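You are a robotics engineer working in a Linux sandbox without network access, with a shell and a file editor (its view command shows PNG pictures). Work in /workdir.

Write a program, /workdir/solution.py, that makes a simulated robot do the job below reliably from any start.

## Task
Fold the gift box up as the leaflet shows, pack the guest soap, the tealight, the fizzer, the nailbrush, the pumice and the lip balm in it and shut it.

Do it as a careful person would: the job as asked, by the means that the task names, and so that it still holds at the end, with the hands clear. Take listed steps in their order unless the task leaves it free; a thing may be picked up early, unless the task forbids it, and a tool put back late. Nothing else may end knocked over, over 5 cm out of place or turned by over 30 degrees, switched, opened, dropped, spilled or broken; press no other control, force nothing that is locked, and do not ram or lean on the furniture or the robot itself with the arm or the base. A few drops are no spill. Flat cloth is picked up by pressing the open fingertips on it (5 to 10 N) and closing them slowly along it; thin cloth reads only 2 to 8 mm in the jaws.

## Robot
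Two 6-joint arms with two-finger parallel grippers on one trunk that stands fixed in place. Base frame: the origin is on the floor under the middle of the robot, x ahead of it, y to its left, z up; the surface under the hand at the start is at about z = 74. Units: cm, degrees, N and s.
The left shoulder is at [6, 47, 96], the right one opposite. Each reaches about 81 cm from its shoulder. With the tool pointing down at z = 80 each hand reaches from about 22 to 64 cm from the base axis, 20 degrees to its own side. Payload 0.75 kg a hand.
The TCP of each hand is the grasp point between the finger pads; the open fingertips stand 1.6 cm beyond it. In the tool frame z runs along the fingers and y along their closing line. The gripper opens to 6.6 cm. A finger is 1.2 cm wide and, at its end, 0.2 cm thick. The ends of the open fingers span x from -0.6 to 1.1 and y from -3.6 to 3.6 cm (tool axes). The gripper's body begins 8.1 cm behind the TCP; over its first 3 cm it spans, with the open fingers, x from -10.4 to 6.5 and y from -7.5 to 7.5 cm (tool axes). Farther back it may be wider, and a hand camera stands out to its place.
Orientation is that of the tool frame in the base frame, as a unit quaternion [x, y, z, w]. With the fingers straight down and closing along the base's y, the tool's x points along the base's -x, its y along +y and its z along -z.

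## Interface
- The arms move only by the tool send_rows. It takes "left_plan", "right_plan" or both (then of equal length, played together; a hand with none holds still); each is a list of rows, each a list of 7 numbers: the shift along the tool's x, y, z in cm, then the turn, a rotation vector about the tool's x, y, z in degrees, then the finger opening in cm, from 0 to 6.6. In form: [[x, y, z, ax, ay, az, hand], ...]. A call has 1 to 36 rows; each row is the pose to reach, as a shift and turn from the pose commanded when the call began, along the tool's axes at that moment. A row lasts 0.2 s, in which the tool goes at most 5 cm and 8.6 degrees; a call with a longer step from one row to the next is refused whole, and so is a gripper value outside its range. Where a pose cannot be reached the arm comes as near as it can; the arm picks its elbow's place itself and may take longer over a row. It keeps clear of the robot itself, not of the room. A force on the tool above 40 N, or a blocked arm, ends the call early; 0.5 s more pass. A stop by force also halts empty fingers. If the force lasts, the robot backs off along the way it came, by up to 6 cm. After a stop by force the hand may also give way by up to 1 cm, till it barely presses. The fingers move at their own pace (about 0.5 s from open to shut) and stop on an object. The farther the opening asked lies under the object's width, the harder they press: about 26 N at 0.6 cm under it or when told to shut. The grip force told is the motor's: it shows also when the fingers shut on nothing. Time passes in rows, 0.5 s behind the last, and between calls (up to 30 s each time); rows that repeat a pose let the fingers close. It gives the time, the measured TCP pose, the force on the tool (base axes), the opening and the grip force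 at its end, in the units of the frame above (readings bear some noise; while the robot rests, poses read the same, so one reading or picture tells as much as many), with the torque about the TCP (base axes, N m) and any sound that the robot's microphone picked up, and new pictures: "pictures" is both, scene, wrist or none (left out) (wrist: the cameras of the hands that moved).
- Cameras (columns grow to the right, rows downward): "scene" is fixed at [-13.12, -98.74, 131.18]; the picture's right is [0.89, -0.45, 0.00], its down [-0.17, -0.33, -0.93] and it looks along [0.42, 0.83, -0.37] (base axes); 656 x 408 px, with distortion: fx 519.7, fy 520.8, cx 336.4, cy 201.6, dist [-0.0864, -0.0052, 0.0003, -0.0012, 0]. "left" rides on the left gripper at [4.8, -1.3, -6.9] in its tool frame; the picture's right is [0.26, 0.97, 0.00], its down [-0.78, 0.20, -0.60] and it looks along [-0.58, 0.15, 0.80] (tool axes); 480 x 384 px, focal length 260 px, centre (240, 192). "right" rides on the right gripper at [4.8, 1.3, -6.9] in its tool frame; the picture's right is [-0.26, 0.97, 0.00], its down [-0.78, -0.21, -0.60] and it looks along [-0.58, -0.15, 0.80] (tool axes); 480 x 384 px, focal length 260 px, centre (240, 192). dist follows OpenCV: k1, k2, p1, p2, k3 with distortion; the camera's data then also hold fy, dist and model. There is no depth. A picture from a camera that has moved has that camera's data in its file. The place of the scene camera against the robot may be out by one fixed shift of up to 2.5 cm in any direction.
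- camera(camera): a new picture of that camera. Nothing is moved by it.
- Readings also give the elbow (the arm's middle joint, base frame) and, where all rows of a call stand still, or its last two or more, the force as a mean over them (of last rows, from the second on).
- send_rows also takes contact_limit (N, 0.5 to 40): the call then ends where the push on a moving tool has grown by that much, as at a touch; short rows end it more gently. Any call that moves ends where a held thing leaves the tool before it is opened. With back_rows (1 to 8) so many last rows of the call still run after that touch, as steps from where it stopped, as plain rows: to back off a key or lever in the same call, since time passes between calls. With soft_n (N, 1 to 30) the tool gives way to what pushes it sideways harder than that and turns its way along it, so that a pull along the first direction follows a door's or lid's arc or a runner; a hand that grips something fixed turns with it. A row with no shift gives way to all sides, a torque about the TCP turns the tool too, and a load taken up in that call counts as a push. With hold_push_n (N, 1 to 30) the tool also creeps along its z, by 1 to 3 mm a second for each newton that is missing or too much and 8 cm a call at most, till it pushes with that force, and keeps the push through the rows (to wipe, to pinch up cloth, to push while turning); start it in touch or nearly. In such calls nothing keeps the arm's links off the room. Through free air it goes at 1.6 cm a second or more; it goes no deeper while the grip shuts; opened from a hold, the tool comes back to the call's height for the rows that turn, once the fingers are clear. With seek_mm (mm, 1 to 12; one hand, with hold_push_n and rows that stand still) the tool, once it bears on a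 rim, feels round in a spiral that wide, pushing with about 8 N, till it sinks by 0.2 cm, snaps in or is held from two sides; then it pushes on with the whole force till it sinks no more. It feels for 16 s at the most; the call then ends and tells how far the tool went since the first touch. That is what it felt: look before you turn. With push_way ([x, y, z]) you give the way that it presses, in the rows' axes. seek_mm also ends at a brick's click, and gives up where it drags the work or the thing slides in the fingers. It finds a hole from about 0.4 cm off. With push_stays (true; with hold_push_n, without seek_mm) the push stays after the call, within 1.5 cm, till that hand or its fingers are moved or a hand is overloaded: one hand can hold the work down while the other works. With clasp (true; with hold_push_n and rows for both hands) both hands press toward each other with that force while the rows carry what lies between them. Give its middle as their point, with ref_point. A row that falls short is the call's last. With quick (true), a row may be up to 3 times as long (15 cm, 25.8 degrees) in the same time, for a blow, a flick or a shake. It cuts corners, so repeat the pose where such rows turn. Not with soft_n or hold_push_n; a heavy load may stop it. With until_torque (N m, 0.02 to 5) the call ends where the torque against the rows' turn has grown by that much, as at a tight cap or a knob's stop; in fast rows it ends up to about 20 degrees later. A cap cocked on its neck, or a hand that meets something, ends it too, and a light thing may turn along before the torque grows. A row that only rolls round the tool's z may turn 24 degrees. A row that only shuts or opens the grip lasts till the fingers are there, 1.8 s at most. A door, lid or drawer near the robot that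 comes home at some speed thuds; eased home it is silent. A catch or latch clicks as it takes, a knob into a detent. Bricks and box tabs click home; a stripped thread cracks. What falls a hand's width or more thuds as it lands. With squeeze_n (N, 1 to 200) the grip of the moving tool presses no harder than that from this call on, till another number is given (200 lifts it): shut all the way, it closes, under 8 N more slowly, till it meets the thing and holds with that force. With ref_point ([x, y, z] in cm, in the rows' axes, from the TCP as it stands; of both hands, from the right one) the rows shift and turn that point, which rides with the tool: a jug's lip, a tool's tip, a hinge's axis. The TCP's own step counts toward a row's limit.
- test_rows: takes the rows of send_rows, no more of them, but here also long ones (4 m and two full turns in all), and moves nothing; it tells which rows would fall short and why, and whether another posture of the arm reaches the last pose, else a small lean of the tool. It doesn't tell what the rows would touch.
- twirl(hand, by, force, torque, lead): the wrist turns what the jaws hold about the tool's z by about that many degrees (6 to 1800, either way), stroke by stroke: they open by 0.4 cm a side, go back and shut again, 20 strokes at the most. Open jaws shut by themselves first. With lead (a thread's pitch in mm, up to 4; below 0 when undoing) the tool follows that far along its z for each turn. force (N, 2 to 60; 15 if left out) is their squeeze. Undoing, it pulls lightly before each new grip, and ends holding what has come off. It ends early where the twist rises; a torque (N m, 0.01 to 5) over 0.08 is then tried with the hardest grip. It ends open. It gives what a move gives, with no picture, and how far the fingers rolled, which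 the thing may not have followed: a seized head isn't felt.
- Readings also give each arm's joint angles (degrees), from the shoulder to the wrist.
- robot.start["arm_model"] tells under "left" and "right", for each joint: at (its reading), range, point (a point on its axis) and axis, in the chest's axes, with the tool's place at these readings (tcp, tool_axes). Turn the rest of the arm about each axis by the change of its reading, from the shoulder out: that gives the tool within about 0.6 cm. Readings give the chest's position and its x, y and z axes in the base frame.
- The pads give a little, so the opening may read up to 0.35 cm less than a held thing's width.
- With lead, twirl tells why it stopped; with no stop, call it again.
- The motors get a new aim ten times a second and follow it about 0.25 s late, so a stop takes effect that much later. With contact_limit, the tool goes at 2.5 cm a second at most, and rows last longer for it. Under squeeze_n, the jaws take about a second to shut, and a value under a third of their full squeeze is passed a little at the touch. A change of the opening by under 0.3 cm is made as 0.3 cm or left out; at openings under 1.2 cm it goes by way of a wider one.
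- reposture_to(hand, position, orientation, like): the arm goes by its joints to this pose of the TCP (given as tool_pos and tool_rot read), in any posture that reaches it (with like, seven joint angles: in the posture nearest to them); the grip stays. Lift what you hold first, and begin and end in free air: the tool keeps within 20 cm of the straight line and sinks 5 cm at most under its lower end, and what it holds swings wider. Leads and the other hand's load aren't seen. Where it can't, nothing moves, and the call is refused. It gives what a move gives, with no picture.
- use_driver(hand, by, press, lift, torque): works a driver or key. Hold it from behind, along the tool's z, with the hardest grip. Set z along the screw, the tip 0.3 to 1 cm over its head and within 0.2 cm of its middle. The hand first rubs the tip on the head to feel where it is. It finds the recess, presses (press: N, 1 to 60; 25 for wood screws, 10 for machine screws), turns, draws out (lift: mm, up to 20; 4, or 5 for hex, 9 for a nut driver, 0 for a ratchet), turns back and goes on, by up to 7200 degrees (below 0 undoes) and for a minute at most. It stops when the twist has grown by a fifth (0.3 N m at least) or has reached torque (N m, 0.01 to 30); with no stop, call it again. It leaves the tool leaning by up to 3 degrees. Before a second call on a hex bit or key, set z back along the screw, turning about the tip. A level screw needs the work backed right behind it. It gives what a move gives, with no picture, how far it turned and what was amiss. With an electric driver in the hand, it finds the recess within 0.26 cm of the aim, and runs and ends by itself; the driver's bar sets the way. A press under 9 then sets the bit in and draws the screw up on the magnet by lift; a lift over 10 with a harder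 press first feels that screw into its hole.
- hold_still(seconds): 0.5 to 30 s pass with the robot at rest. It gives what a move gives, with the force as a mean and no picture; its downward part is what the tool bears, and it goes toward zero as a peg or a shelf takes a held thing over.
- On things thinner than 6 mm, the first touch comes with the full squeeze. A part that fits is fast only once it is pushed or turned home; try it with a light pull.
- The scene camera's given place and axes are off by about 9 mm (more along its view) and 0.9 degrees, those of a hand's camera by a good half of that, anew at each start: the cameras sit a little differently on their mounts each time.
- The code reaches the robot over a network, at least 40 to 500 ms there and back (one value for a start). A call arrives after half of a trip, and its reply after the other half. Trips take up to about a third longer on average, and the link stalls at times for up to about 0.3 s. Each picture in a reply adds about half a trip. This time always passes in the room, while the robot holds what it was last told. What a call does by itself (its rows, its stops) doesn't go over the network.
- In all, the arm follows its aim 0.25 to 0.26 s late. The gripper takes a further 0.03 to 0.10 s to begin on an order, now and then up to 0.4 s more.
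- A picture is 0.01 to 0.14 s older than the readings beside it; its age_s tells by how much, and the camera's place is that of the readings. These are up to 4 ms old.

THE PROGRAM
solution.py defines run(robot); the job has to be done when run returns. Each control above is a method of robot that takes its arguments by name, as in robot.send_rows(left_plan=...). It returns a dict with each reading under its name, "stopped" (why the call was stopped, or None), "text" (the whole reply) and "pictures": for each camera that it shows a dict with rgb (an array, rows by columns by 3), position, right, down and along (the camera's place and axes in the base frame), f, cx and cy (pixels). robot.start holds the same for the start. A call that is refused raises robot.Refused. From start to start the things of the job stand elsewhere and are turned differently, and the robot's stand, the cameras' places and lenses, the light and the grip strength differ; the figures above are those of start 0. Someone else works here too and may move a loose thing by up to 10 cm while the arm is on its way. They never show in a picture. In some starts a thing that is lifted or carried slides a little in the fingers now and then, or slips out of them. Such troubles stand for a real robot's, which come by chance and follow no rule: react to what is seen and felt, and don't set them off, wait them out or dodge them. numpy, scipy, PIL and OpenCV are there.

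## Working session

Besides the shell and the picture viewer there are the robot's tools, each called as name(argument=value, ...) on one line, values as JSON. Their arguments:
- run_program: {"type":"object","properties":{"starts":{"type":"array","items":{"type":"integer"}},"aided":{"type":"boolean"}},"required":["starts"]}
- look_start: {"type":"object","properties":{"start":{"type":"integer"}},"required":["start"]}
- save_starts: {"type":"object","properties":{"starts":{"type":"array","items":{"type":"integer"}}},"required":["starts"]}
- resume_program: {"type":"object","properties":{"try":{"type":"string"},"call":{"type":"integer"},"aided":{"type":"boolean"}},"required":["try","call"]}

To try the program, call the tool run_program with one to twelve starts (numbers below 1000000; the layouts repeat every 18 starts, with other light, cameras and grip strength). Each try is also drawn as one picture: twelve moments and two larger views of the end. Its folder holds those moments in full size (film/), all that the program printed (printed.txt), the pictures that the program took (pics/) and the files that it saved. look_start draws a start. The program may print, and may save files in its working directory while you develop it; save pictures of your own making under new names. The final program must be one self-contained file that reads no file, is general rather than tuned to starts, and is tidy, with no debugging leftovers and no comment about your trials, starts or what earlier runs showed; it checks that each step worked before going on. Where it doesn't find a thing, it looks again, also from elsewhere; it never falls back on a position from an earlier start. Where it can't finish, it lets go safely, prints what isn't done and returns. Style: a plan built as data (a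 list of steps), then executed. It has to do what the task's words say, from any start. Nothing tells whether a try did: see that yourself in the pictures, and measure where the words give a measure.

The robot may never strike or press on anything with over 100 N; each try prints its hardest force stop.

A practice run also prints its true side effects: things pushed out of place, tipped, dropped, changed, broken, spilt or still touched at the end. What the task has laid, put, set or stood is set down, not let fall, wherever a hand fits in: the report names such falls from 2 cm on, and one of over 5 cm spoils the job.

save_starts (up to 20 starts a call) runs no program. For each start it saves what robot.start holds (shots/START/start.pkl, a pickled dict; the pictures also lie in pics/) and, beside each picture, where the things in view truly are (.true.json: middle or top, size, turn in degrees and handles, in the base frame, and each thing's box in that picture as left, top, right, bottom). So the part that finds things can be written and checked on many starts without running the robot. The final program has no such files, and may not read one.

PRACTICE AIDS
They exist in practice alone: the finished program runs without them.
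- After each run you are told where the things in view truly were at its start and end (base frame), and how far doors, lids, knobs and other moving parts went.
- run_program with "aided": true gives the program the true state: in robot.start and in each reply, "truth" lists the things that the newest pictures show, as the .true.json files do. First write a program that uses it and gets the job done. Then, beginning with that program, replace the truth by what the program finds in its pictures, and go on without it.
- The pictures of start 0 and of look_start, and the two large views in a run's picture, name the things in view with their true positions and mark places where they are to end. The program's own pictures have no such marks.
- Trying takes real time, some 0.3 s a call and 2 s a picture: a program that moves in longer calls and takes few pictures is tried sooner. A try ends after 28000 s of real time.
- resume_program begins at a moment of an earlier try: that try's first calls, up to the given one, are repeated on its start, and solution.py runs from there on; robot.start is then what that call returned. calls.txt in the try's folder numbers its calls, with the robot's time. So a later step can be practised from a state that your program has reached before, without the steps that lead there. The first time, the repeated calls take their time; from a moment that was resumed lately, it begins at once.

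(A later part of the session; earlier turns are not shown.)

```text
truly, at the start (base frame, cm): gift box middle [35.9, 0.7, 74.1], turned -166.0 degrees; guest soap middle [31.9, 25.0, 74.9], turned 123.0 degrees; gift box inside top [36.0, 0.5, 74.3], turned -166.0 degrees; tealight middle [41.6, 26.9, 74.8], turned -153.0 degrees; fizzer middle [54.6, 26.5, 74.9], turned 27.0 degrees; nailbrush middle [63.1, -43.4, 74.9], turned -1.0 degrees; pumice middle [54.3, -31.5, 74.9], turned -18.0 degrees; lip balm middle [29.9, -33.2, 74.9], turned 54.0 degrees; gift box front wall middle [33.6, 10.2, 74.1], turned to -0.0 degrees (shut 90.0, open 0.0); gift box wall top middle [32.9, 12.8, 74.1], turned to -0.0 degrees (shut 90.0, open 0.0); gift box right lid wing middle [30.4, -20.6, 74.1], turned to 0.0 degrees (shut 90.0, open 0.0); gift box inner wall middle [32.3, 15.4, 74.1], turned to 0.0 degrees (shut 90.0, open 0.0); gift box right back ear middle [27.1, -11.5, 74.1], turned to 0.0 degrees (shut 90.0, open 0.0); gift box lid middle [40.5, -17.8, 74.1], turned to 0.0 degrees (shut 90.0, open 0.0); gift box back wall middle [38.3, -8.8, 74.1], turned to -0.0 degrees (shut 90.0, open 0.0); gift box right front ear middle [22.4, 7.6, 74.1], turned to -0.0 degrees (shut 90.0, open 0.0)
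truly, at the end (base frame, cm): gift box lid flap middle [38.6, 0.4, 92.9], turned to -5.1 degrees (shut 90.0, open 0.0); gift box lid middle [38.5, -2.2, 84.4], turned to 55.9 degrees (shut 90.0, open 0.0); gift box inner wall middle [39.3, 12.7, 76.5], turned to 86.1 degrees (shut 90.0, open 0.0); gift box right lid wing middle [29.8, 0.1, 84.2], turned to 87.7 degrees (shut 90.0, open 0.0); gift box right side middle [29.8, 6.5, 76.5], turned to 89.6 degrees (shut 90.0, open 0.0); gift box back wall middle [38.5, -2.9, 76.0], turned to 52.1 degrees (shut 90.0, open 0.0)
truly, parts that move: gift box front wall turns from 90 (shut) to 0 (open) degrees: -0 at the start, -0 to 90.6 on the way, 89.4 at the end; gift box wall top turns from 90 (shut) to 0 (open) degrees: -0 at the start, -1.3 to 98.3 on the way, 93.1 at the end; gift box right lid wing turns from 90 (shut) to 0 (open) degrees: 0 at the start, 0 to 172 on the way, 87.7 at the end; gift box inner wall turns from 90 (shut) to 0 (open) degrees: 0 at the start, -1 to 105.7 on the way, 86.1 at the end; gift box right back ear turns from 90 (shut) to 0 (open) degrees: 0 at the start, -67.5 to 167.3 on the way, 88.2 at the end; gift box lid turns from 90 (shut) to 0 (open) degrees: 0 at the start, -4.3 to 91.5 on the way, 55.9 at the end; gift box back wall turns from 90 (shut) to 0 (open) degrees: -0 at the start, -0.4 to 91.3 on the way, 52.1 at the end; gift box right front ear turns from 90 (shut) to 0 (open) degrees: -0 at the start, -67.5 to 164 on the way, 89.6 at the end
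466 shut the lid: stopped in row 3 (right hand): the force on the tool passed its limit at 40 N (the readings are 
492 shut the lid: stopped in row 4 (left hand): the force on the tool passed its limit at 40 N (the readings are f
515 shut the lid: stopped in row 4 (left hand): the force on the tool passed its limit at 41 N (the readings are f
545 shut the lid: the lid does not stay shut.
reached step 17, call 546, t 1566, real 5655

start 24: the program ran to its end; ended at 1390 s after 487 calls; force stops 1, the hardest at 40 N; side effects: none; picture: runs/056_start24/film.png
truly, at the start (base frame, cm): gift box middle [43.5, -3.2, 74.1], turned 159.0 degrees; guest soap middle [43.2, 35.1, 74.9], turned -23.0 degrees; gift box inside top [43.4, -3.4, 74.3], turned 159.0 degrees; tealight middle [37.2, 26.5, 74.8], turned -85.0 degrees; fizzer middle [47.0, 23.7, 74.9], turned -148.0 degrees; nailbrush middle [53.0, -27.4, 74.9], turned -34.0 degrees; pumice middle [50.1, -41.0, 74.9], turned -28.0 degrees; lip balm middle [25.8, -35.6, 74.9], turned 25.0 degrees; gift box right front ear middle [36.3, 10.2, 74.1], turned to -0.0 degrees (shut 90.0, open 0.0); gift box right side middle [32.7, 0.8, 74.1], turned to 0.0 degrees (shut 90.0, open 0.0); gift box front wall middle [47.0, 5.9, 74.1], turned to -0.0 degrees (shut 90.0, open 0.0); gift box wall top middle [47.9, 8.4, 74.1], turned to -0.0 degrees (shut 90.0, open 0.0); gift box inner wall middle [48.8, 10.9, 74.1], turned to 0.0 degrees (shut 90.0, open 0.0); gift box right back ear middle [29.3, -8.2, 74.1], turned to 0.0 degrees (shut 90.0, open 0.0); gift box right lid wing middle [26.8, -17.6, 74.1], turned to 0.0 degrees (shut 90.0, open 0.0); gift box back wall middle [40.0, -12.4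, 74.1], turned to -0.0 degrees (shut 90.0, open 0.0)
truly, at the end (base frame, cm): gift box lid flap middle [42.0, -4.1, 92.9], turned to -6.1 degrees (shut 90.0, open 0.0); gift box lid middle [42.2, -6.5, 84.4], turned to 55.8 degrees (shut 90.0, open 0.0); gift box inner wall middle [40.8, 8.3, 76.6], turned to 97.9 degrees (shut 90.0, open 0.0); gift box back wall middle [42.3, -7.2, 76.0], turned to 51.7 degrees (shut 90.0, open 0.0)
truly, parts that move: gift box right front ear turns from 90 (shut) to 0 (open) degrees: -0 at the start, -74.1 to 163.2 on the way, 89.6 at the end; gift box right side turns from 90 (shut) to 0 (open) degrees: 0 at the start, 0 to 159.8 on the way, 91 at the end; gift box front wall turns from 90 (shut) to 0 (open) degrees: -0 at the start, -0 to 91.3 on the way, 89.4 at the end; gift box wall top turns from 90 (shut) to 0 (open) degrees: -0 at the start, -0 to 98.2 on the way, 81.2 at the end; gift box inner wall turns from 90 (shut) to 0 (open) degrees: 0 at the start, -0.8 to 110 on the way, 97.9 at the end; gift box right back ear turns from 90 (shut) to 0 (open) degrees: 0 at the start, -74 to 169.9 on the way, 123.4 at the end; gift box right lid wing turns from 90 (shut) to 0 (open) degrees: 0 at the start, 0 to 172 on the way, 88.9 at the end; gift box back wall turns from 90 (shut) to 0 (open) degrees: -0 at the start, -0.6 to 90.6 on the way, 51.7 at the end
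419 shut the lid: the lid does not stay shut.
444 shut the lid: the lid does not stay shut.
454 shut the lid: stopped in row 30 (right hand): the force on the tool passed its limit at 40 N (the readings are
486 shut the lid: the lid does not stay shut.
reached step 17, call 487, t 1390, real 5282

start 25: the program ran to its end; ended at 540 s after 212 calls; force stops 1, the hardest at 40 N; side effects: none; picture: runs/056_start25/film.png
truly, at the start (base frame, cm): gift box middle [42.9, -10.2, 74.1], turned -169.0 degrees; guest soap middle [48.2, 33.7, 74.9], turned -3.0 degrees; gift box inside top [42.9, -10.4, 74.3], turned -169.0 degrees; tealight middle [28.0, 13.8, 74.8], turned -135.0 degrees; fizzer middle [54.6, 21.5, 74.9], turned -2.0 degrees; nailbrush middle [58.4, -49.4, 74.9], turned 61.0 degrees; pumice middle [34.9, -50.9, 74.9], turned -84.0 degrees; lip balm middle [27.6, -30.3, 74.9], turned 52.0 degrees; gift box right back ear middle [33.5, -22.0, 74.1], turned to 0.0 degrees (shut 90.0, open 0.0); gift box right lid wing middle [36.4, -31.2, 74.1], turned to 0.0 degrees (shut 90.0, open 0.0); gift box back wall middle [44.8, -19.8, 74.1], turned to -0.0 degrees (shut 90.0, open 0.0); gift box right side middle [31.6, -12.5, 74.1], turned to 0.0 degrees (shut 90.0, open 0.0); gift box lid middle [46.6, -28.9, 74.1], turned to 0.0 degrees (shut 90.0, open 0.0); gift box lid flap middle [48.4, -37.5, 74.1], turned to 0.0 degrees (shut 90.0, open 0.0); gift box right front ear middle [29.6, -2.7, 74.1], turned to -0.0 degrees (shut 90.0, open 0.0); gift box left back ear middle [56.0, -17.5, 74.1], turned to 0.0 degrees (shut 90.0, open 0.0)
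truly, at the end (base frame, cm): gift box middle [41.3, 29.5, 75.4], turned -144.0 degrees; gift box inside top [41.4, 29.4, 75.6], turned -144.0 degrees; tealight middle [28.0, 13.8, 74.8], turned -135.0 degrees; nailbrush middle [58.4, -49.4, 74.9], turned 61.0 degrees; pumice middle [34.9, -50.9, 74.9], turned -84.0 degrees; lip balm middle [27.6, -30.3, 74.9], turned 52.0 degrees; gift box inner wall middle [35.8, 36.2, 80.2], turned to 73.0 degrees (shut 90.0, open 0.0); gift box left side middle [48.4, 34.8, 78.7], turned to 89.9 degrees (shut 90.0, open 0.0); gift box wall top middle [34.7, 37.9, 78.9], turned to 34.7 degrees (shut 90.0, open 0.0); gift box left front ear middle [41.8, 39.0, 78.2], turned to 87.1 degrees (shut 90.0, open 0.0); gift box left back ear middle [55.0, 28.1, 79.2], turned to -31.4 degrees (shut 90.0, open 0.0); gift box front wall middle [35.9, 36.7, 76.9], turned to 49.1 degrees (shut 90.0, open 0.0); gift box right front ear middle [31.9, 31.6, 76.7], turned to 88.5 degrees (shut 90.0, open 0.0); gift box right side middle [33.8, 24.1, 76.8], turned to 91.7 degrees (shut 90.0, open 0.0); gift box back wall middle [47.1, 21.6, 75.6], turned to -3.2 degrees (shut 90.0, open 0.0); gift box right back ear middle [37.7, 15.8, 76.9], turned to -42.3 degrees (shut 90.0, open 0.0)
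truly, parts that move: gift box right back ear turns from 90 (shut) to 0 (open) degrees: 0 at the start, -78.9 to 0 on the way, -42.3 at the end; gift box right lid wing turns from 90 (shut) to 0 (open) degrees: 0 at the start, -1.3 to 1.5 on the way, 1.5 at the end; gift box back wall turns from 90 (shut) to 0 (open) degrees: -0 at the start, -3.6 to 8 on the way, -3.2 at the end; gift box right side turns from 90 (shut) to 0 (open) degrees: 0 at the start, 0 to 161.6 on the way, 91.7 at the end; gift box lid turns from 90 (shut) to 0 (open) degrees: 0 at the start, 0 to 0.2 on the way, 0.2 at the end; gift box lid flap turns from 90 (shut) to 0 (open) degrees: 0 at the start, 0 to 1 on the way, 1 at the end; gift box right front ear turns from 90 (shut) to 0 (open) degrees: -0 at the start, -78.9 to 168 on the way, 88.5 at the end; gift box left back ear turns from 90 (shut) to 0 (open) degrees: 0 at the start, -62 to 0.4 on the way, -31.4 at the end
188 roll the front wall over and lock it: stopped in row 6 (left hand): the force on the tool passed its limit at 
198 roll the front wall over and lock it: the box is not made out.
204 roll the front wall over and lock it: the box is not made out.
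210 roll the front wall over and lock it: the box is not made out.
reached step 4, call 212, t 540, real 1889

start 26: the program ran to its end; ended at 1193 s after 476 calls; force stops 0; side effects: none; picture: runs/056_start26/film.png
truly, at the start (base frame, cm): gift box middle [37.6, 5.9, 74.1], turned 166.0 degrees; guest soap middle [27.7, 30.7, 74.9], turned 89.0 degrees; gift box inside top [37.5, 5.7, 74.3], turned 166.0 degrees; tealight middle [36.4, 30.5, 74.8], turned -51.0 degrees; fizzer middle [48.4, 28.8, 74.9], turned 172.0 degrees; nailbrush middle [30.0, -31.1, 74.9], turned -46.0 degrees; pumice middle [45.1, -37.0, 74.9], turned 58.0 degrees; lip balm middle [53.5, -43.9, 74.9], turned 80.0 degrees; gift box lid middle [33.1, -12.6, 74.1], turned to 0.0 degrees (shut 90.0, open 0.0); gift box lid flap middle [31.0, -21.1, 74.1], turned to 0.0 degrees (shut 90.0, open 0.0); gift box back wall middle [35.3, -3.6, 74.1], turned to -0.0 degrees (shut 90.0, open 0.0); gift box right lid wing middle [22.8, -10.4, 74.1], turned to 0.0 degrees (shut 90.0, open 0.0); gift box left lid wing middle [43.2, -15.4, 74.1], turned to 0.0 degrees (shut 90.0, open 0.0); gift box right back ear middle [24.1, -0.8, 74.1], turned to 0.0 degrees (shut 90.0, open 0.0); gift box left back ear middle [46.4, -6.3, 74.1], turned to 0.0 degrees (shut 90.0, open 0.0); gift box right front ear middle [28.8, 18.3, 74.1], turned to -0.0 degrees (shut 90.0, open 0.0)
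truly, at the end (base frame, cm): gift box middle [40.8, 0.1, 74.1], turned -179.0 degrees; guest soap middle [27.7, 30.7, 74.9], turned 89.0 degrees; tealight middle [36.4, 30.3, 74.8], turned -50.0 degrees; fizzer middle [48.4, 28.8, 74.9], turned 172.0 degrees; nailbrush middle [30.0, -31.1, 74.9], turned -46.0 degrees; pumice middle [45.1, -37.0, 74.9], turned 58.0 degrees; lip balm middle [53.5, -43.9, 74.9], turned 80.0 degrees; gift box lid flap middle [41.0, -19.1, 89.5], turned to 62.1 degrees (shut 90.0, open 0.0); gift box lid middle [41.0, -15.4, 82.4], turned to 10.9 degrees (shut 90.0, open 0.0); gift box right lid wing middle [32.3, -14.3, 83.8], turned to 89.5 degrees (shut 90.0, open 0.0); gift box left lid wing middle [49.7, -14.2, 83.8], turned to 90.4 degrees (shut 90.0, open 0.0); gift box wall top middle [40.8, 7.2, 78.9], turned to 88.6 degrees (shut 90.0, open 0.0); gift box back wall middle [40.9, -9.2, 75.7], turned to 39.3 degrees (shut 90.0, open 0.0); gift box front wall middle [40.8, 7.5, 76.5], turned to 89.4 degrees (shut 90.0, open 0.0); gift box inner wall middle [40.8, 6.8, 76.6], turned to 90.5 degrees (shut 90.0, open 0.0); gift box right back ear middle [34.4, -7.2, 76.4], turned to 87.3 degrees (shut 90.0, open 0.0)
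truly, parts that move: gift box lid turns from 90 (shut) to 0 (open) degrees: 0 at the start, -3.7 to 31 on the way, 10.9 at the end; gift box lid flap turns from 90 (shut) to 0 (open) degrees: 0 at the start, 0 to 118.5 on the way, 62.1 at the end; gift box back wall turns from 90 (shut) to 0 (open) degrees: -0 at the start, -0.8 to 90.6 on the way, 39.3 at the end; gift box right lid wing turns from 90 (shut) to 0 (open) degrees: 0 at the start, 0 to 172 on the way, 89.5 at the end; gift box left lid wing turns from 90 (shut) to 0 (open) degrees: 0 at the start, 0 to 172 on the way, 90.4 at the end; gift box right back ear turns from 90 (shut) to 0 (open) degrees: 0 at the start, -78.9 to 164.6 on the way, 87.3 at the end; gift box left back ear turns from 90 (shut) to 0 (open) degrees: 0 at the start, -53.8 to 163.1 on the way, 86.2 at the end; gift box right front ear turns from 90 (shut) to 0 (open) degrees: -0 at the start, -78.9 to 167.1 on the way, 89.6 at the end
426 pack the guest soap: the guest soap is not in the fingers.
443 pack the guest soap: the guest soap is not found.
459 pack the guest soap: the guest soap is not found.
475 pack the guest soap: the guest soap is not found.
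reached step 11, call 476, t 1193, real 4221

start 27: the program ran to its end; ended at 727 s after 248 calls; force stops 5, the hardest at 45 N; side effects: none; picture: runs/056_start27/film.png
truly, at the start (base frame, cm): gift box middle [44.5, -4.4, 74.1], turned 3.0 degrees; guest soap middle [66.4, 21.2, 74.9], turned 10.0 degrees; gift box inside top [44.5, -4.3, 74.3], turned 3.0 degrees; tealight middle [25.5, 22.1, 74.8], turned 41.0 degrees; fizzer middle [30.2, 35.8, 74.9], turned -24.0 degrees; nailbrush middle [48.6, -41.5, 74.9], turned -21.0 degrees; pumice middle [46.7, -35.0, 74.9], turned 10.0 degrees; lip balm middle [56.9, -35.1, 74.9], turned 30.0 degrees; gift box left lid wing middle [32.9, 14.3, 74.1], turned to 0.0 degrees (shut 90.0, open 0.0); gift box left back ear middle [32.4, 4.6, 74.1], turned to 0.0 degrees (shut 90.0, open 0.0); gift box lid middle [43.4, 14.6, 74.1], turned to 0.0 degrees (shut 90.0, open 0.0); gift box back wall middle [43.9, 5.3, 74.1], turned to -0.0 degrees (shut 90.0, open 0.0); gift box left side middle [33.0, -5.1, 74.1], turned to 0.0 degrees (shut 90.0, open 0.0); gift box lid flap middle [42.9, 23.4, 74.1], turned to 0.0 degrees (shut 90.0, open 0.0); gift box right lid wing middle [53.8, 15.5, 74.1], turned to 0.0 degrees (shut 90.0, open 0.0); gift box left front ear middle [33.6, -15.1, 74.1], turned to -0.0 degrees (shut 90.0, open 0.0)
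truly, at the end (base frame, cm): gift box middle [41.6, -12.2, 74.1], turned -19.0 degrees; guest soap middle [66.4, 21.2, 74.9], turned 10.0 degrees; gift box inside top [41.6, -12.0, 74.3], turned -19.0 degrees; tealight middle [25.5, 22.1, 74.8], turned 41.0 degrees; fizzer middle [30.2, 35.8, 74.9], turned -24.0 degrees; nailbrush middle [48.6, -41.5, 74.9], turned -21.0 degrees; pumice middle [46.7, -35.0, 74.9], turned 10.0 degrees; lip balm middle [56.9, -35.1, 74.9], turned 30.0 degrees; gift box inner wall middle [38.9, -19.7, 79.1], turned to 73.1 degrees (shut 90.0, open 0.0); gift box wall top middle [38.1, -21.9, 78.2], turned to 41.0 degrees (shut 90.0, open 0.0); gift box right front ear middle [45.1, -21.1, 76.6], turned to 86.2 degrees (shut 90.0, open 0.0); gift box front wall middle [38.6, -20.6, 76.0], turned to 52.0 degrees (shut 90.0, open 0.0); gift box left front ear middle [33.1, -16.8, 76.7], turned to 87.6 degrees (shut 90.0, open 0.0); gift box lid flap middle [50.7, 13.7, 77.7], turned to 1.3 degrees (shut 90.0, open 0.0); gift box right side middle [50.2, -15.2, 76.5], turned to 88.5 degrees (shut 90.0, open 0.0); gift box left lid wing middle [38.0, 9.4, 75.9], turned to 0.0 degrees (shut 90.0, open 0.0)
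truly, parts that move: gift box left lid wing turns from 90 (shut) to 0 (open) degrees: 0 at the start, 0 to 0 on the way, 0 at the end; gift box left back ear turns from 90 (shut) to 0 (open) degrees: 0 at the start, -66.8 to 0 on the way, -34.4 at the end; gift box lid turns from 90 (shut) to 0 (open) degrees: 0 at the start, 0 to 25.5 on the way, 9 at the end; gift box back wall turns from 90 (shut) to 0 (open) degrees: -0 at the start, -0 to 20.1 on the way, 2.9 at the end; gift box left side turns from 90 (shut) to 0 (open) degrees: 0 at the start, 0 to 158.3 on the way, 85.8 at the end; gift box lid flap turns from 90 (shut) to 0 (open) degrees: 0 at the start, 0 to 1.3 on the way, 1.3 at the end; gift box right lid wing turns from 90 (shut) to 0 (open) degrees: 0 at the start, 0 to 1 on the way, 1 at the end; gift box left front ear turns from 90 (shut) to 0 (open) degrees: -0 at the start, -66.8 to 164.4 on the way, 87.6 at the end
154 roll the front wall over and lock it: stopped in row 2 (right hand): the force on the tool passed its limit at
188 roll the front wall over and lock it: stopped in row 4 (right hand): the force on the tool passed its limit at
214 roll the front wall over and lock it: stopped in row 3 (right hand): the force on the tool passed its limit at
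243 roll the front wall over and lock it: stopped in row 3 (right hand): the force on the tool passed its limit at
reached step 4, call 248, t 727, real 2370

start 28: the program ran to its end; ended at 975 s after 382 calls; force stops 0; side effects: none; picture: runs/056_start28/film.png
truly, at the start (base frame, cm): gift box middle [33.7, -1.3, 74.1], turned -160.0 degrees; guest soap middle [29.0, 24.0, 74.9], turned 144.0 degrees; gift box inside top [33.7, -1.5, 74.3], turned -160.0 degrees; tealight middle [40.0, 23.4, 74.8], turned 177.0 degrees; fizzer middle [46.4, 22.3, 74.9], turned -63.0 degrees; nailbrush middle [34.4, -38.4, 74.9], turned -28.0 degrees; pumice middle [53.2, -33.5, 74.9], turned -71.0 degrees; lip balm middle [44.8, -44.4, 74.9], turned -175.0 degrees; gift box lid middle [40.1, -19.3, 74.1], turned to 0.0 degrees (shut 90.0, open 0.0); gift box right lid wing middle [30.3, -23.1, 74.1], turned to 0.0 degrees (shut 90.0, open 0.0); gift box lid flap middle [43.1, -27.5, 74.1], turned to 0.0 degrees (shut 90.0, open 0.0); gift box back wall middle [37.0, -10.6, 74.1], turned to -0.0 degrees (shut 90.0, open 0.0); gift box right back ear middle [26.1, -14.4, 74.1], turned to 0.0 degrees (shut 90.0, open 0.0); gift box left lid wing middle [50.1, -16.0, 74.1], turned to 0.0 degrees (shut 90.0, open 0.0); gift box front wall middle [30.4, 7.9, 74.1], turned to -0.0 degrees (shut 90.0, open 0.0); gift box wall top middle [29.5, 10.4, 74.1], turned to -0.0 degrees (shut 90.0, open 0.0)
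truly, at the end (base frame, cm): gift box back wall middle [37.0, -12.7, 76.5], turned to 87.5 degrees (shut 90.0, open 0.0); gift box lid middle [36.4, -5.9, 78.5], turned to 95.3 degrees (shut 90.0, open 0.0); gift box left lid wing middle [45.1, -4.9, 76.7], turned to 89.6 degrees (shut 90.0, open 0.0); gift box left side middle [45.4, -4.4, 76.5], turned to 91.3 degrees (shut 90.0, open 0.0); gift box wall top middle [35.8, 1.9, 78.8], turned to 93.7 degrees (shut 90.0, open 0.0); gift box right side middle [27.2, -6.0, 76.5], turned to 89.8 degrees (shut 90.0, open 0.0); gift box front wall middle [35.7, 2.2, 76.5], turned to 89.4 degrees (shut 90.0, open 0.0); gift box inner wall middle [35.8, 1.5, 76.5], turned to 85.4 degrees (shut 90.0, open 0.0)
truly, parts that move: gift box lid turns from 90 (shut) to 0 (open) degrees: 0 at the start, -3.7 to 95.3 on the way, 95.3 at the end; gift box right lid wing turns from 90 (shut) to 0 (open) degrees: 0 at the start, 0 to 172 on the way, 87.8 at the end; gift box lid flap turns from 90 (shut) to 0 (open) degrees: 0 at the start, 0 to 135.2 on the way, 84.4 at the end; gift box back wall turns from 90 (shut) to 0 (open) degrees: -0 at the start, -0.7 to 91.1 on the way, 87.5 at the end; gift box right back ear turns from 90 (shut) to 0 (open) degrees: 0 at the start, -75.2 to 167.8 on the way, 89.2 at the end; gift box left lid wing turns from 90 (shut) to 0 (open) degrees: 0 at the start, 0 to 172 on the way, 89.6 at the end; gift box front wall turns from 90 (shut) to 0 (open) degrees: -0 at the start, -0 to 90.7 on the way, 89.4 at the end; gift box wall top turns from 90 (shut) to 0 (open) degrees: -0 at the start, -0.3 to 98.4 on the way, 93.7 at the end
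reached step 18, call 382, t 975, real 3350

start 30: the program ran to its end; ended at 1554 s after 554 calls; force stops 3, the hardest at 41 N; side effects: none; picture: runs/056_start30/film.png
truly, at the start (base frame, cm): gift box middle [43.9, 0.7, 74.1], turned 27.0 degrees; guest soap middle [59.8, 27.6, 74.9], turned -12.0 degrees; gift box inside top [43.8, 0.9, 74.3], turned 27.0 degrees; tealight middle [47.8, 32.7, 74.8], turned -120.0 degrees; fizzer middle [40.1, 36.8, 74.9], turned 67.0 degrees; nailbrush middle [47.6, -35.4, 74.9], turned -120.0 degrees; pumice middle [34.0, -40.3, 74.9], turned 164.0 degrees; lip balm middle [36.2, -29.7, 74.9], turned 48.0 degrees; gift box lid middle [35.3, 17.7, 74.1], turned to 0.0 degrees (shut 90.0, open 0.0); gift box right lid wing middle [44.6, 22.7, 74.1], turned to 0.0 degrees (shut 90.0, open 0.0); gift box lid flap middle [31.4, 25.6, 74.1], turned to 0.0 degrees (shut 90.0, open 0.0); gift box back wall middle [39.5, 9.4, 74.1], turned to -0.0 degrees (shut 90.0, open 0.0); gift box left lid wing middle [25.8, 13.2, 74.1], turned to 0.0 degrees (shut 90.0, open 0.0); gift box right back ear middle [49.8, 14.6, 74.1], turned to 0.0 degrees (shut 90.0, open 0.0); gift box left back ear middle [29.3, 4.2, 74.1], turned to 0.0 degrees (shut 90.0, open 0.0); gift box left front ear middle [38.1, -13.4, 74.1], turned to -0.0 degrees (shut 90.0, open 0.0)
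truly, at the end (base frame, cm): gift box middle [41.9, -1.4, 74.1], turned -8.0 degrees; guest soap middle [37.1, 1.6, 75.2], turned -99.0 degrees; tealight middle [47.0, -5.3, 75.1], turned 21.0 degrees; nailbrush middle [41.8, 1.6, 75.2], turned -98.0 degrees; pumice middle [46.5, 0.3, 75.2], turned -96.0 degrees; lip balm middle [36.6, -4.3, 75.2], turned 99.0 degrees; gift box lid flap middle [42.6, 3.8, 92.7], turned to -11.8 degrees (shut 90.0, open 0.0); gift box lid middle [43.0, 6.4, 84.4], turned to 58.0 degrees (shut 90.0, open 0.0); gift box left lid wing middle [34.1, 5.9, 84.0], turned to 87.8 degrees (shut 90.0, open 0.0); gift box wall top middle [40.9, -8.5, 78.9], turned to 88.7 degrees (shut 90.0, open 0.0); gift box right lid wing middle [51.4, 3.4, 84.0], turned to 87.8 degrees (shut 90.0, open 0.0); gift box front wall middle [40.8, -8.8, 76.5], turned to 89.4 degrees (shut 90.0, open 0.0); gift box back wall middle [43.1, 7.3, 76.0], turned to 51.9 degrees (shut 90.0, open 0.0); gift box left back ear middle [36.5, 6.6, 76.5], turned to 88.3 degrees (shut 90.0, open 0.0); gift box right back ear middle [49.4, 4.8, 76.5], turned to 86.9 degrees (shut 90.0, open 0.0); gift box right side middle [50.9, -2.7, 76.5], turned to 89.8 degrees (shut 90.0, open 0.0)
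truly, parts that move: gift box lid turns from 90 (shut) to 0 (open) degrees: 0 at the start, -1 to 95.9 on the way, 58 at the end; gift box right lid wing turns from 90 (shut) to 0 (open) degrees: 0 at the start, 0 to 172 on the way, 87.8 at the end; gift box lid flap turns from 90 (shut) to 0 (open) degrees: 0 at the start, -67.8 to 119.6 on the way, -11.8 at the end; gift box back wall turns from 90 (shut) to 0 (open) degrees: -0 at the start, -0.4 to 91.1 on the way, 51.9 at the end; gift box left lid wing turns from 90 (shut) to 0 (open) degrees: 0 at the start, 0 to 172 on the way, 87.8 at the end; gift box right back ear turns from 90 (shut) to 0 (open) degrees: 0 at the start, -31.7 to 155.9 on the way, 86.9 at the end; gift box left back ear turns from 90 (shut) to 0 (open) degrees: 0 at the start, -78.9 to 166.4 on the way, 88.3 at the end; gift box left front ear turns from 90 (shut) to 0 (open) degrees: -0 at the start, -78.9 to 168.9 on the way, 89.6 at the end
477 shut the lid: stopped in row 4 (right hand): the force on the tool passed its limit at 40 N (the readings are 
507 shut the lid: the lid does not stay shut.
521 shut the lid: stopped in row 22 (left hand): the force on the tool passed its limit at 41 N (the readings are 
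551 shut the lid: the lid does not stay shut.
reached step 17, call 554, t 1553, real 5604

start 31: the program ran to its end; ended at 1206 s after 474 calls; force stops 2, the hardest at 40 N; side effects: none; picture: runs/056_start31/film.png
truly, at the start (base frame, cm): gift box middle [47.9, 3.4, 74.1], turned 160.0 degrees; guest soap middle [40.4, 25.6, 74.9], turned -45.0 degrees; gift box inside top [47.8, 3.2, 74.3], turned 160.0 degrees; tealight middle [42.7, 32.4, 74.8], turned 81.0 degrees; fizzer middle [59.2, 23.1, 74.9], turned 1.0 degrees; nailbrush middle [66.3, -44.6, 74.9], turned 17.0 degrees; pumice middle [68.4, -20.2, 74.9], turned 47.0 degrees; lip balm middle [66.2, -36.1, 74.9], turned 142.0 degrees; gift box right front ear middle [40.5, 16.7, 74.1], turned to -0.0 degrees (shut 90.0, open 0.0); gift box right side middle [37.1, 7.3, 74.1], turned to 0.0 degrees (shut 90.0, open 0.0); gift box front wall middle [51.2, 12.6, 74.1], turned to -0.0 degrees (shut 90.0, open 0.0); gift box wall top middle [52.1, 15.1, 74.1], turned to -0.0 degrees (shut 90.0, open 0.0); gift box inner wall middle [53.1, 17.6, 74.1], turned to 0.0 degrees (shut 90.0, open 0.0); gift box back wall middle [44.5, -5.8, 74.1], turned to -0.0 degrees (shut 90.0, open 0.0); gift box left front ear middle [62.1, 8.8, 74.1], turned to -0.0 degrees (shut 90.0, open 0.0); gift box left side middle [58.7, -0.6, 74.1], turned to 0.0 degrees (shut 90.0, open 0.0)
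truly, at the end (base frame, cm): gift box middle [39.3, -0.3, 74.1], turned -179.0 degrees; guest soap middle [43.8, -3.1, 75.2], turned 91.0 degrees; gift box inside top [39.3, -0.5, 74.3], turned -179.0 degrees; tealight middle [33.5, 2.0, 75.1], turned 51.0 degrees; fizzer middle [37.7, 2.2, 75.2], turned -149.0 degrees; nailbrush middle [39.0, -3.7, 75.2], turned 91.0 degrees; pumice middle [34.4, -3.6, 75.2], turned -86.0 degrees; lip balm middle [43.0, 3.0, 75.2], turned 171.0 degrees; gift box lid flap middle [39.5, -9.9, 92.1], turned to 73.8 degrees (shut 90.0, open 0.0); gift box lid middle [39.5, -11.2, 84.6], turned to 37.1 degrees (shut 90.0, open 0.0); gift box left lid wing middle [48.2, -9.3, 85.0], turned to 88.9 degrees (shut 90.0, open 0.0); gift box right lid wing middle [30.7, -9.6, 85.0], turned to 87.7 degrees (shut 90.0, open 0.0); gift box wall top middle [39.2, 6.8, 78.9], turned to 89.9 degrees (shut 90.0, open 0.0); gift box back wall middle [39.5, -9.2, 75.9], turned to 49.2 degrees (shut 90.0, open 0.0); gift box left back ear middle [46.0, -7.4, 76.5], turned to 86.2 degrees (shut 90.0, open 0.0); gift box front wall middle [39.2, 7.1, 76.5], turned to 89.4 degrees (shut 90.0, open 0.0)
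truly, parts that move: gift box right front ear turns from 90 (shut) to 0 (open) degrees: -0 at the start, -78.9 to 167 on the way, 89.6 at the end; gift box right side turns from 90 (shut) to 0 (open) degrees: 0 at the start, 0 to 161.4 on the way, 89.9 at the end; gift box front wall turns from 90 (shut) to 0 (open) degrees: -0 at the start, -0 to 90.6 on the way, 89.4 at the end; gift box wall top turns from 90 (shut) to 0 (open) degrees: -0 at the start, -1 to 98.3 on the way, 89.9 at the end; gift box inner wall turns from 90 (shut) to 0 (open) degrees: 0 at the start, -0.7 to 109.9 on the way, 89.2 at the end; gift box back wall turns from 90 (shut) to 0 (open) degrees: -0 at the start, -0.3 to 91.1 on the way, 49.2 at the end; gift box left front ear turns from 90 (shut) to 0 (open) degrees: -0 at the start, -75 to 160.5 on the way, 90.9 at the end; gift box left side turns from 90 (shut) to 0 (open) degrees: 0 at the start, 0 to 160 on the way, 89.3 at the end
450 shut the lid: stopped in row 4 (right hand): the force on the tool passed its limit at 40 N (the readings are 
460 shut the lid: the box is not made out.
466 shut the lid: the box is not made out.
472 shut the lid: the box is not made out.
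reached step 17, call 474, t 1206, real 4446

start 32: the program ran to its end; ended at 1313 s after 462 calls; force stops 3, the hardest at 40 N; side effects: none; picture: runs/056_start32/film.png
truly, at the start (base frame, cm): gift box middle [45.6, 9.4, 74.1], turned 164.0 degrees; guest soap middle [55.0, 50.1, 74.9], turned -63.0 degrees; gift box inside top [45.5, 9.2, 74.3], turned 164.0 degrees; tealight middle [59.1, 28.1, 74.8], turned 160.0 degrees; fizzer middle [45.0, 35.1, 74.9], turned -40.0 degrees; nailbrush middle [53.5, -43.6, 74.9], turned 31.0 degrees; pumice middle [74.4, -30.0, 74.9], turned -125.0 degrees; lip balm middle [37.3, -35.9, 74.9], turned 52.0 degrees; gift box inner wall middle [49.8, 23.9, 74.1], turned to 0.0 degrees (shut 90.0, open 0.0); gift box wall top middle [49.0, 21.3, 74.1], turned to -0.0 degrees (shut 90.0, open 0.0); gift box right front ear middle [37.3, 22.2, 74.1], turned to -0.0 degrees (shut 90.0, open 0.0); gift box front wall middle [48.3, 18.8, 74.1], turned to -0.0 degrees (shut 90.0, open 0.0); gift box right side middle [34.5, 12.6, 74.1], turned to 0.0 degrees (shut 90.0, open 0.0); gift box right lid wing middle [30.1, -6.3, 74.1], turned to 0.0 degrees (shut 90.0, open 0.0); gift box left front ear middle [59.4, 15.8, 74.1], turned to -0.0 degrees (shut 90.0, open 0.0); gift box right back ear middle [31.8, 3.2, 74.1], turned to 0.0 degrees (shut 90.0, open 0.0)
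truly, at the end (base frame, cm): gift box inner wall middle [40.5, 14.4, 79.2], turned to 56.3 degrees (shut 90.0, open 0.0); gift box front wall middle [40.5, 14.6, 75.7], turned to 40.8 degrees (shut 90.0, open 0.0); gift box lid middle [40.7, 4.1, 81.3], turned to 74.3 degrees (shut 90.0, open 0.0); gift box right lid wing middle [32.0, 4.8, 79.7], turned to 89.8 degrees (shut 90.0, open 0.0); gift box left side middle [49.9, 5.6, 76.5], turned to 88.8 degrees (shut 90.0, open 0.0); gift box right side middle [31.5, 5.2, 76.5], turned to 88.9 degrees (shut 90.0, open 0.0); gift box back wall middle [40.8, -2.2, 76.5], turned to 85.0 degrees (shut 90.0, open 0.0)
truly, parts that move: gift box inner wall turns from 90 (shut) to 0 (open) degrees: 0 at the start, -0.5 to 109.7 on the way, 56.3 at the end; gift box wall top turns from 90 (shut) to 0 (open) degrees: -0 at the start, -0.8 to 98.3 on the way, 49.4 at the end; gift box right front ear turns from 90 (shut) to 0 (open) degrees: -0 at the start, -71.9 to 166.2 on the way, 85.2 at the end; gift box front wall turns from 90 (shut) to 0 (open) degrees: -0 at the start, -0 to 91.3 on the way, 40.8 at the end; gift box right side turns from 90 (shut) to 0 (open) degrees: 0 at the start, 0 to 157.8 on the way, 88.9 at the end; gift box right lid wing turns from 90 (shut) to 0 (open) degrees: 0 at the start, 0 to 172 on the way, 89.8 at the end; gift box left front ear turns from 90 (shut) to 0 (open) degrees: -0 at the start, -45.5 to 153.6 on the way, 85.1 at the end; gift box right back ear turns from 90 (shut) to 0 (open) degrees: 0 at the start, -71.8 to 168 on the way, 89.7 at the end
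452 shut the lid: the lid does not stay shut.
455 shut the lid: no way is found for the hands.
458 shut the lid: no way is found for the hands.
461 shut the lid: no way is found for the hands.
reached step 17, call 462, t 1312, real 4667
```

```bash
cd /workdir; cat > dev/lg.sh <<'E'
#!/bin/bash
# lg.sh run from to
sed 's/np.float64//g; s/  */ /g; s/\[ /[/g; s/\. / /g; s/\.\]/]/g' runs/$1/log.txt | awk -v a=$2 -v b=$3 '$1>=a && $1<=b' | cut -c1-${4:-200}
E
chmod +x dev/lg.sh; for r in 18 20 23 24 28 30 31 32; do grep "== step 17" runs/056_start$r/log.txt | sed "s/^/$r: /"; done; dev/lg.sh 056_start18 398 421 | grep -v " miss"
```

```text
18: 401 1112 == step 17 shut the lid
20: 491 1204 == step 17 shut the lid
23: 448 1276 == step 17 shut the lid
24: 395 1108 == step 17 shut the lid
28: 357 912 == step 17 shut the lid
30: 461 1282 == step 17 shut the lid
31: 432 1081 == step 17 shut the lid
32: 428 1196 == step 17 shut the lid
398 1107 gap 3.89 of 4.0
401 1112 glance r #111 [(0.91)] IW=88~4 err [-0.1 -0 0.5] | BAD IW 88/96
401 1112 == step 17 shut the lid
402 1116 spy box [37.2 -3 179.3] l [-2.9 -34.4 34.7] F[-0 -0 0] r [-4.3 27.1 34.8] F[-8 -4 4]
403 1119 spy box [37.2 -3 179.3] l [-2.5 -5.3 11 ] F[9 -8 2] r [-4.3 27.1 34.7] F[-9 -4 4]
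403 1119 glance l #113 [(0.9)] IW=88~4 err [-0 -0.1 0.7] | BAD IW 88/96
404 1121 spy box [37.2 -3 179.3] l [0.2 -7.2 6.2] F[1 0 3] r [-4.2 27.1 34.7] F[-8 -3 3]
405 1124 spy FW=91 box [37.2 -3 179.3] l [0.2 -7.1 5.5] F[6 -7 24] r [-4.2 27.1 34.7] F[-7 -4 3]
406 1129 spy box [37.2 -3 179.3] l [0.2 -7.2 5.5] F[5 -6 25] r [-0.2 24.9 19.1] F[-1 -1 4]
406 1129 glance r #114 [(1.0)] IW=88~4 err [-0.1 0 0.2] | BAD IW 88/96
406 1129 prepared right q [10 8 115 43 72 -116] hold [40 42 92 52 46 58]
407 1138 spy BW=91 lid=29 box [37.2 -3 179.3] l [0.2 -7.2 5.4] F[1 -7 26] r [0.4 5.4 9.3] F[7 7 5]
408 1140 spy lid=58 LF=67 box [37.4 -2.9 180.3] l [0.2 -7.2 5.4] F[5 -9 25] r [0.5 3.3 7.8] F[15 25 18]
409 1143 spy FW=89 LS=91 lid=59 LF=63 box [37.8 -1.9 -178.7] l [0.5 -9.6 8.8] F[-8 7 -5] r [0.6 3.4 7.8] F[4 6 5]
410 1146 spy BW=89 lid=63 LF=92 box [37.8 -1.9 -178.7] l [0.4 -6.3 9.4] F[7 -10 3] r [0.7 3.3 7.7] F[4 4 3]
411 1148 spy lid=75 LF=84 box [37.8 -1.9 -178.7] l [0.4 -6 8.8] F[7 -10 2] r [1 3 7.3] F[1 5 4]
412 1150 spy lid=77 LF=82 box [37.8 -1.9 -178.7] l [0.3 -5.8 8.4] F[7 -15 1] r [1.1 2.9 7.2] F[-1 3 4]
413 1151 spy lid=78 LF=83 box [37.8 -1.9 -178.7] l [0.6 -5.5 8.1] F[8 -20 5] r [1.1 2.9 7.3] F[3 10 5]
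414 1153 spy LLW=96 box [37.8 -1.9 -178.7] l [0.3 -4.9 8.3] F[5 -22 6] r [1.1 2.9 7.4] F[-0 8 6]
415 1155 spy LF=82 box [37.8 -1.9 -178.7] l [0.2 -4.8 8.2] F[-7 -13 11] r [1 3 7.4] F[4 14 10]
416 1157 spy box [37.8 -1.9 -178.7] l [0.2 -4.8 8.2] F[0 -18 15] r [1.1 2.9 7.4] F[10 22 19]
417 1159 spy lid=79 LF=81 WT=85 box [37.8 -1.9 -178.7] l [0.2 -4.8 8.1] F[3 -22 21] r [1 2.9 7.4] F[8 21 23]
418 1161 spy RLW=88 WT=89 box [37.8 -1.9 -178.7] l [0.1 -4.8 8.1] F[2 -23 26] r [1 2.9 7.3] F[12 24 27]
419 1162 !! stopped in row 2 (right hand): the force on the tool passed its limit at 40 N (the reading []
419 1162 spy LF=71 WT=90 box [37.8 -1.9 -178.7] l [0.2 -4.7 8.2] F[-1 1 1] r [0.9 2.9 7.4] F[-0 -0 1]
419 1162 ## Trying to shut the lid: stopped in row 2 (right hand): the force on the tool passed its limit at 40 N (the readings are from after the stop); the commanded pose is now the measured one.
420 1166 spy BW=86 LF=66 box [37.8 -1.9 -178.7] l [-0.2 -6.6 14.3] F[-1 2 -4] r [0.9 2.9 7.4] F[-0 0 1]
421 1169 spy BW=69 IW=89 lid=57 box [37.8 -3.5 -178.7] l [-0.4 -8.2 14.4] F[-3 4 -4] r [0.6 3.6 13 ] F[-3 -3 -5]
```

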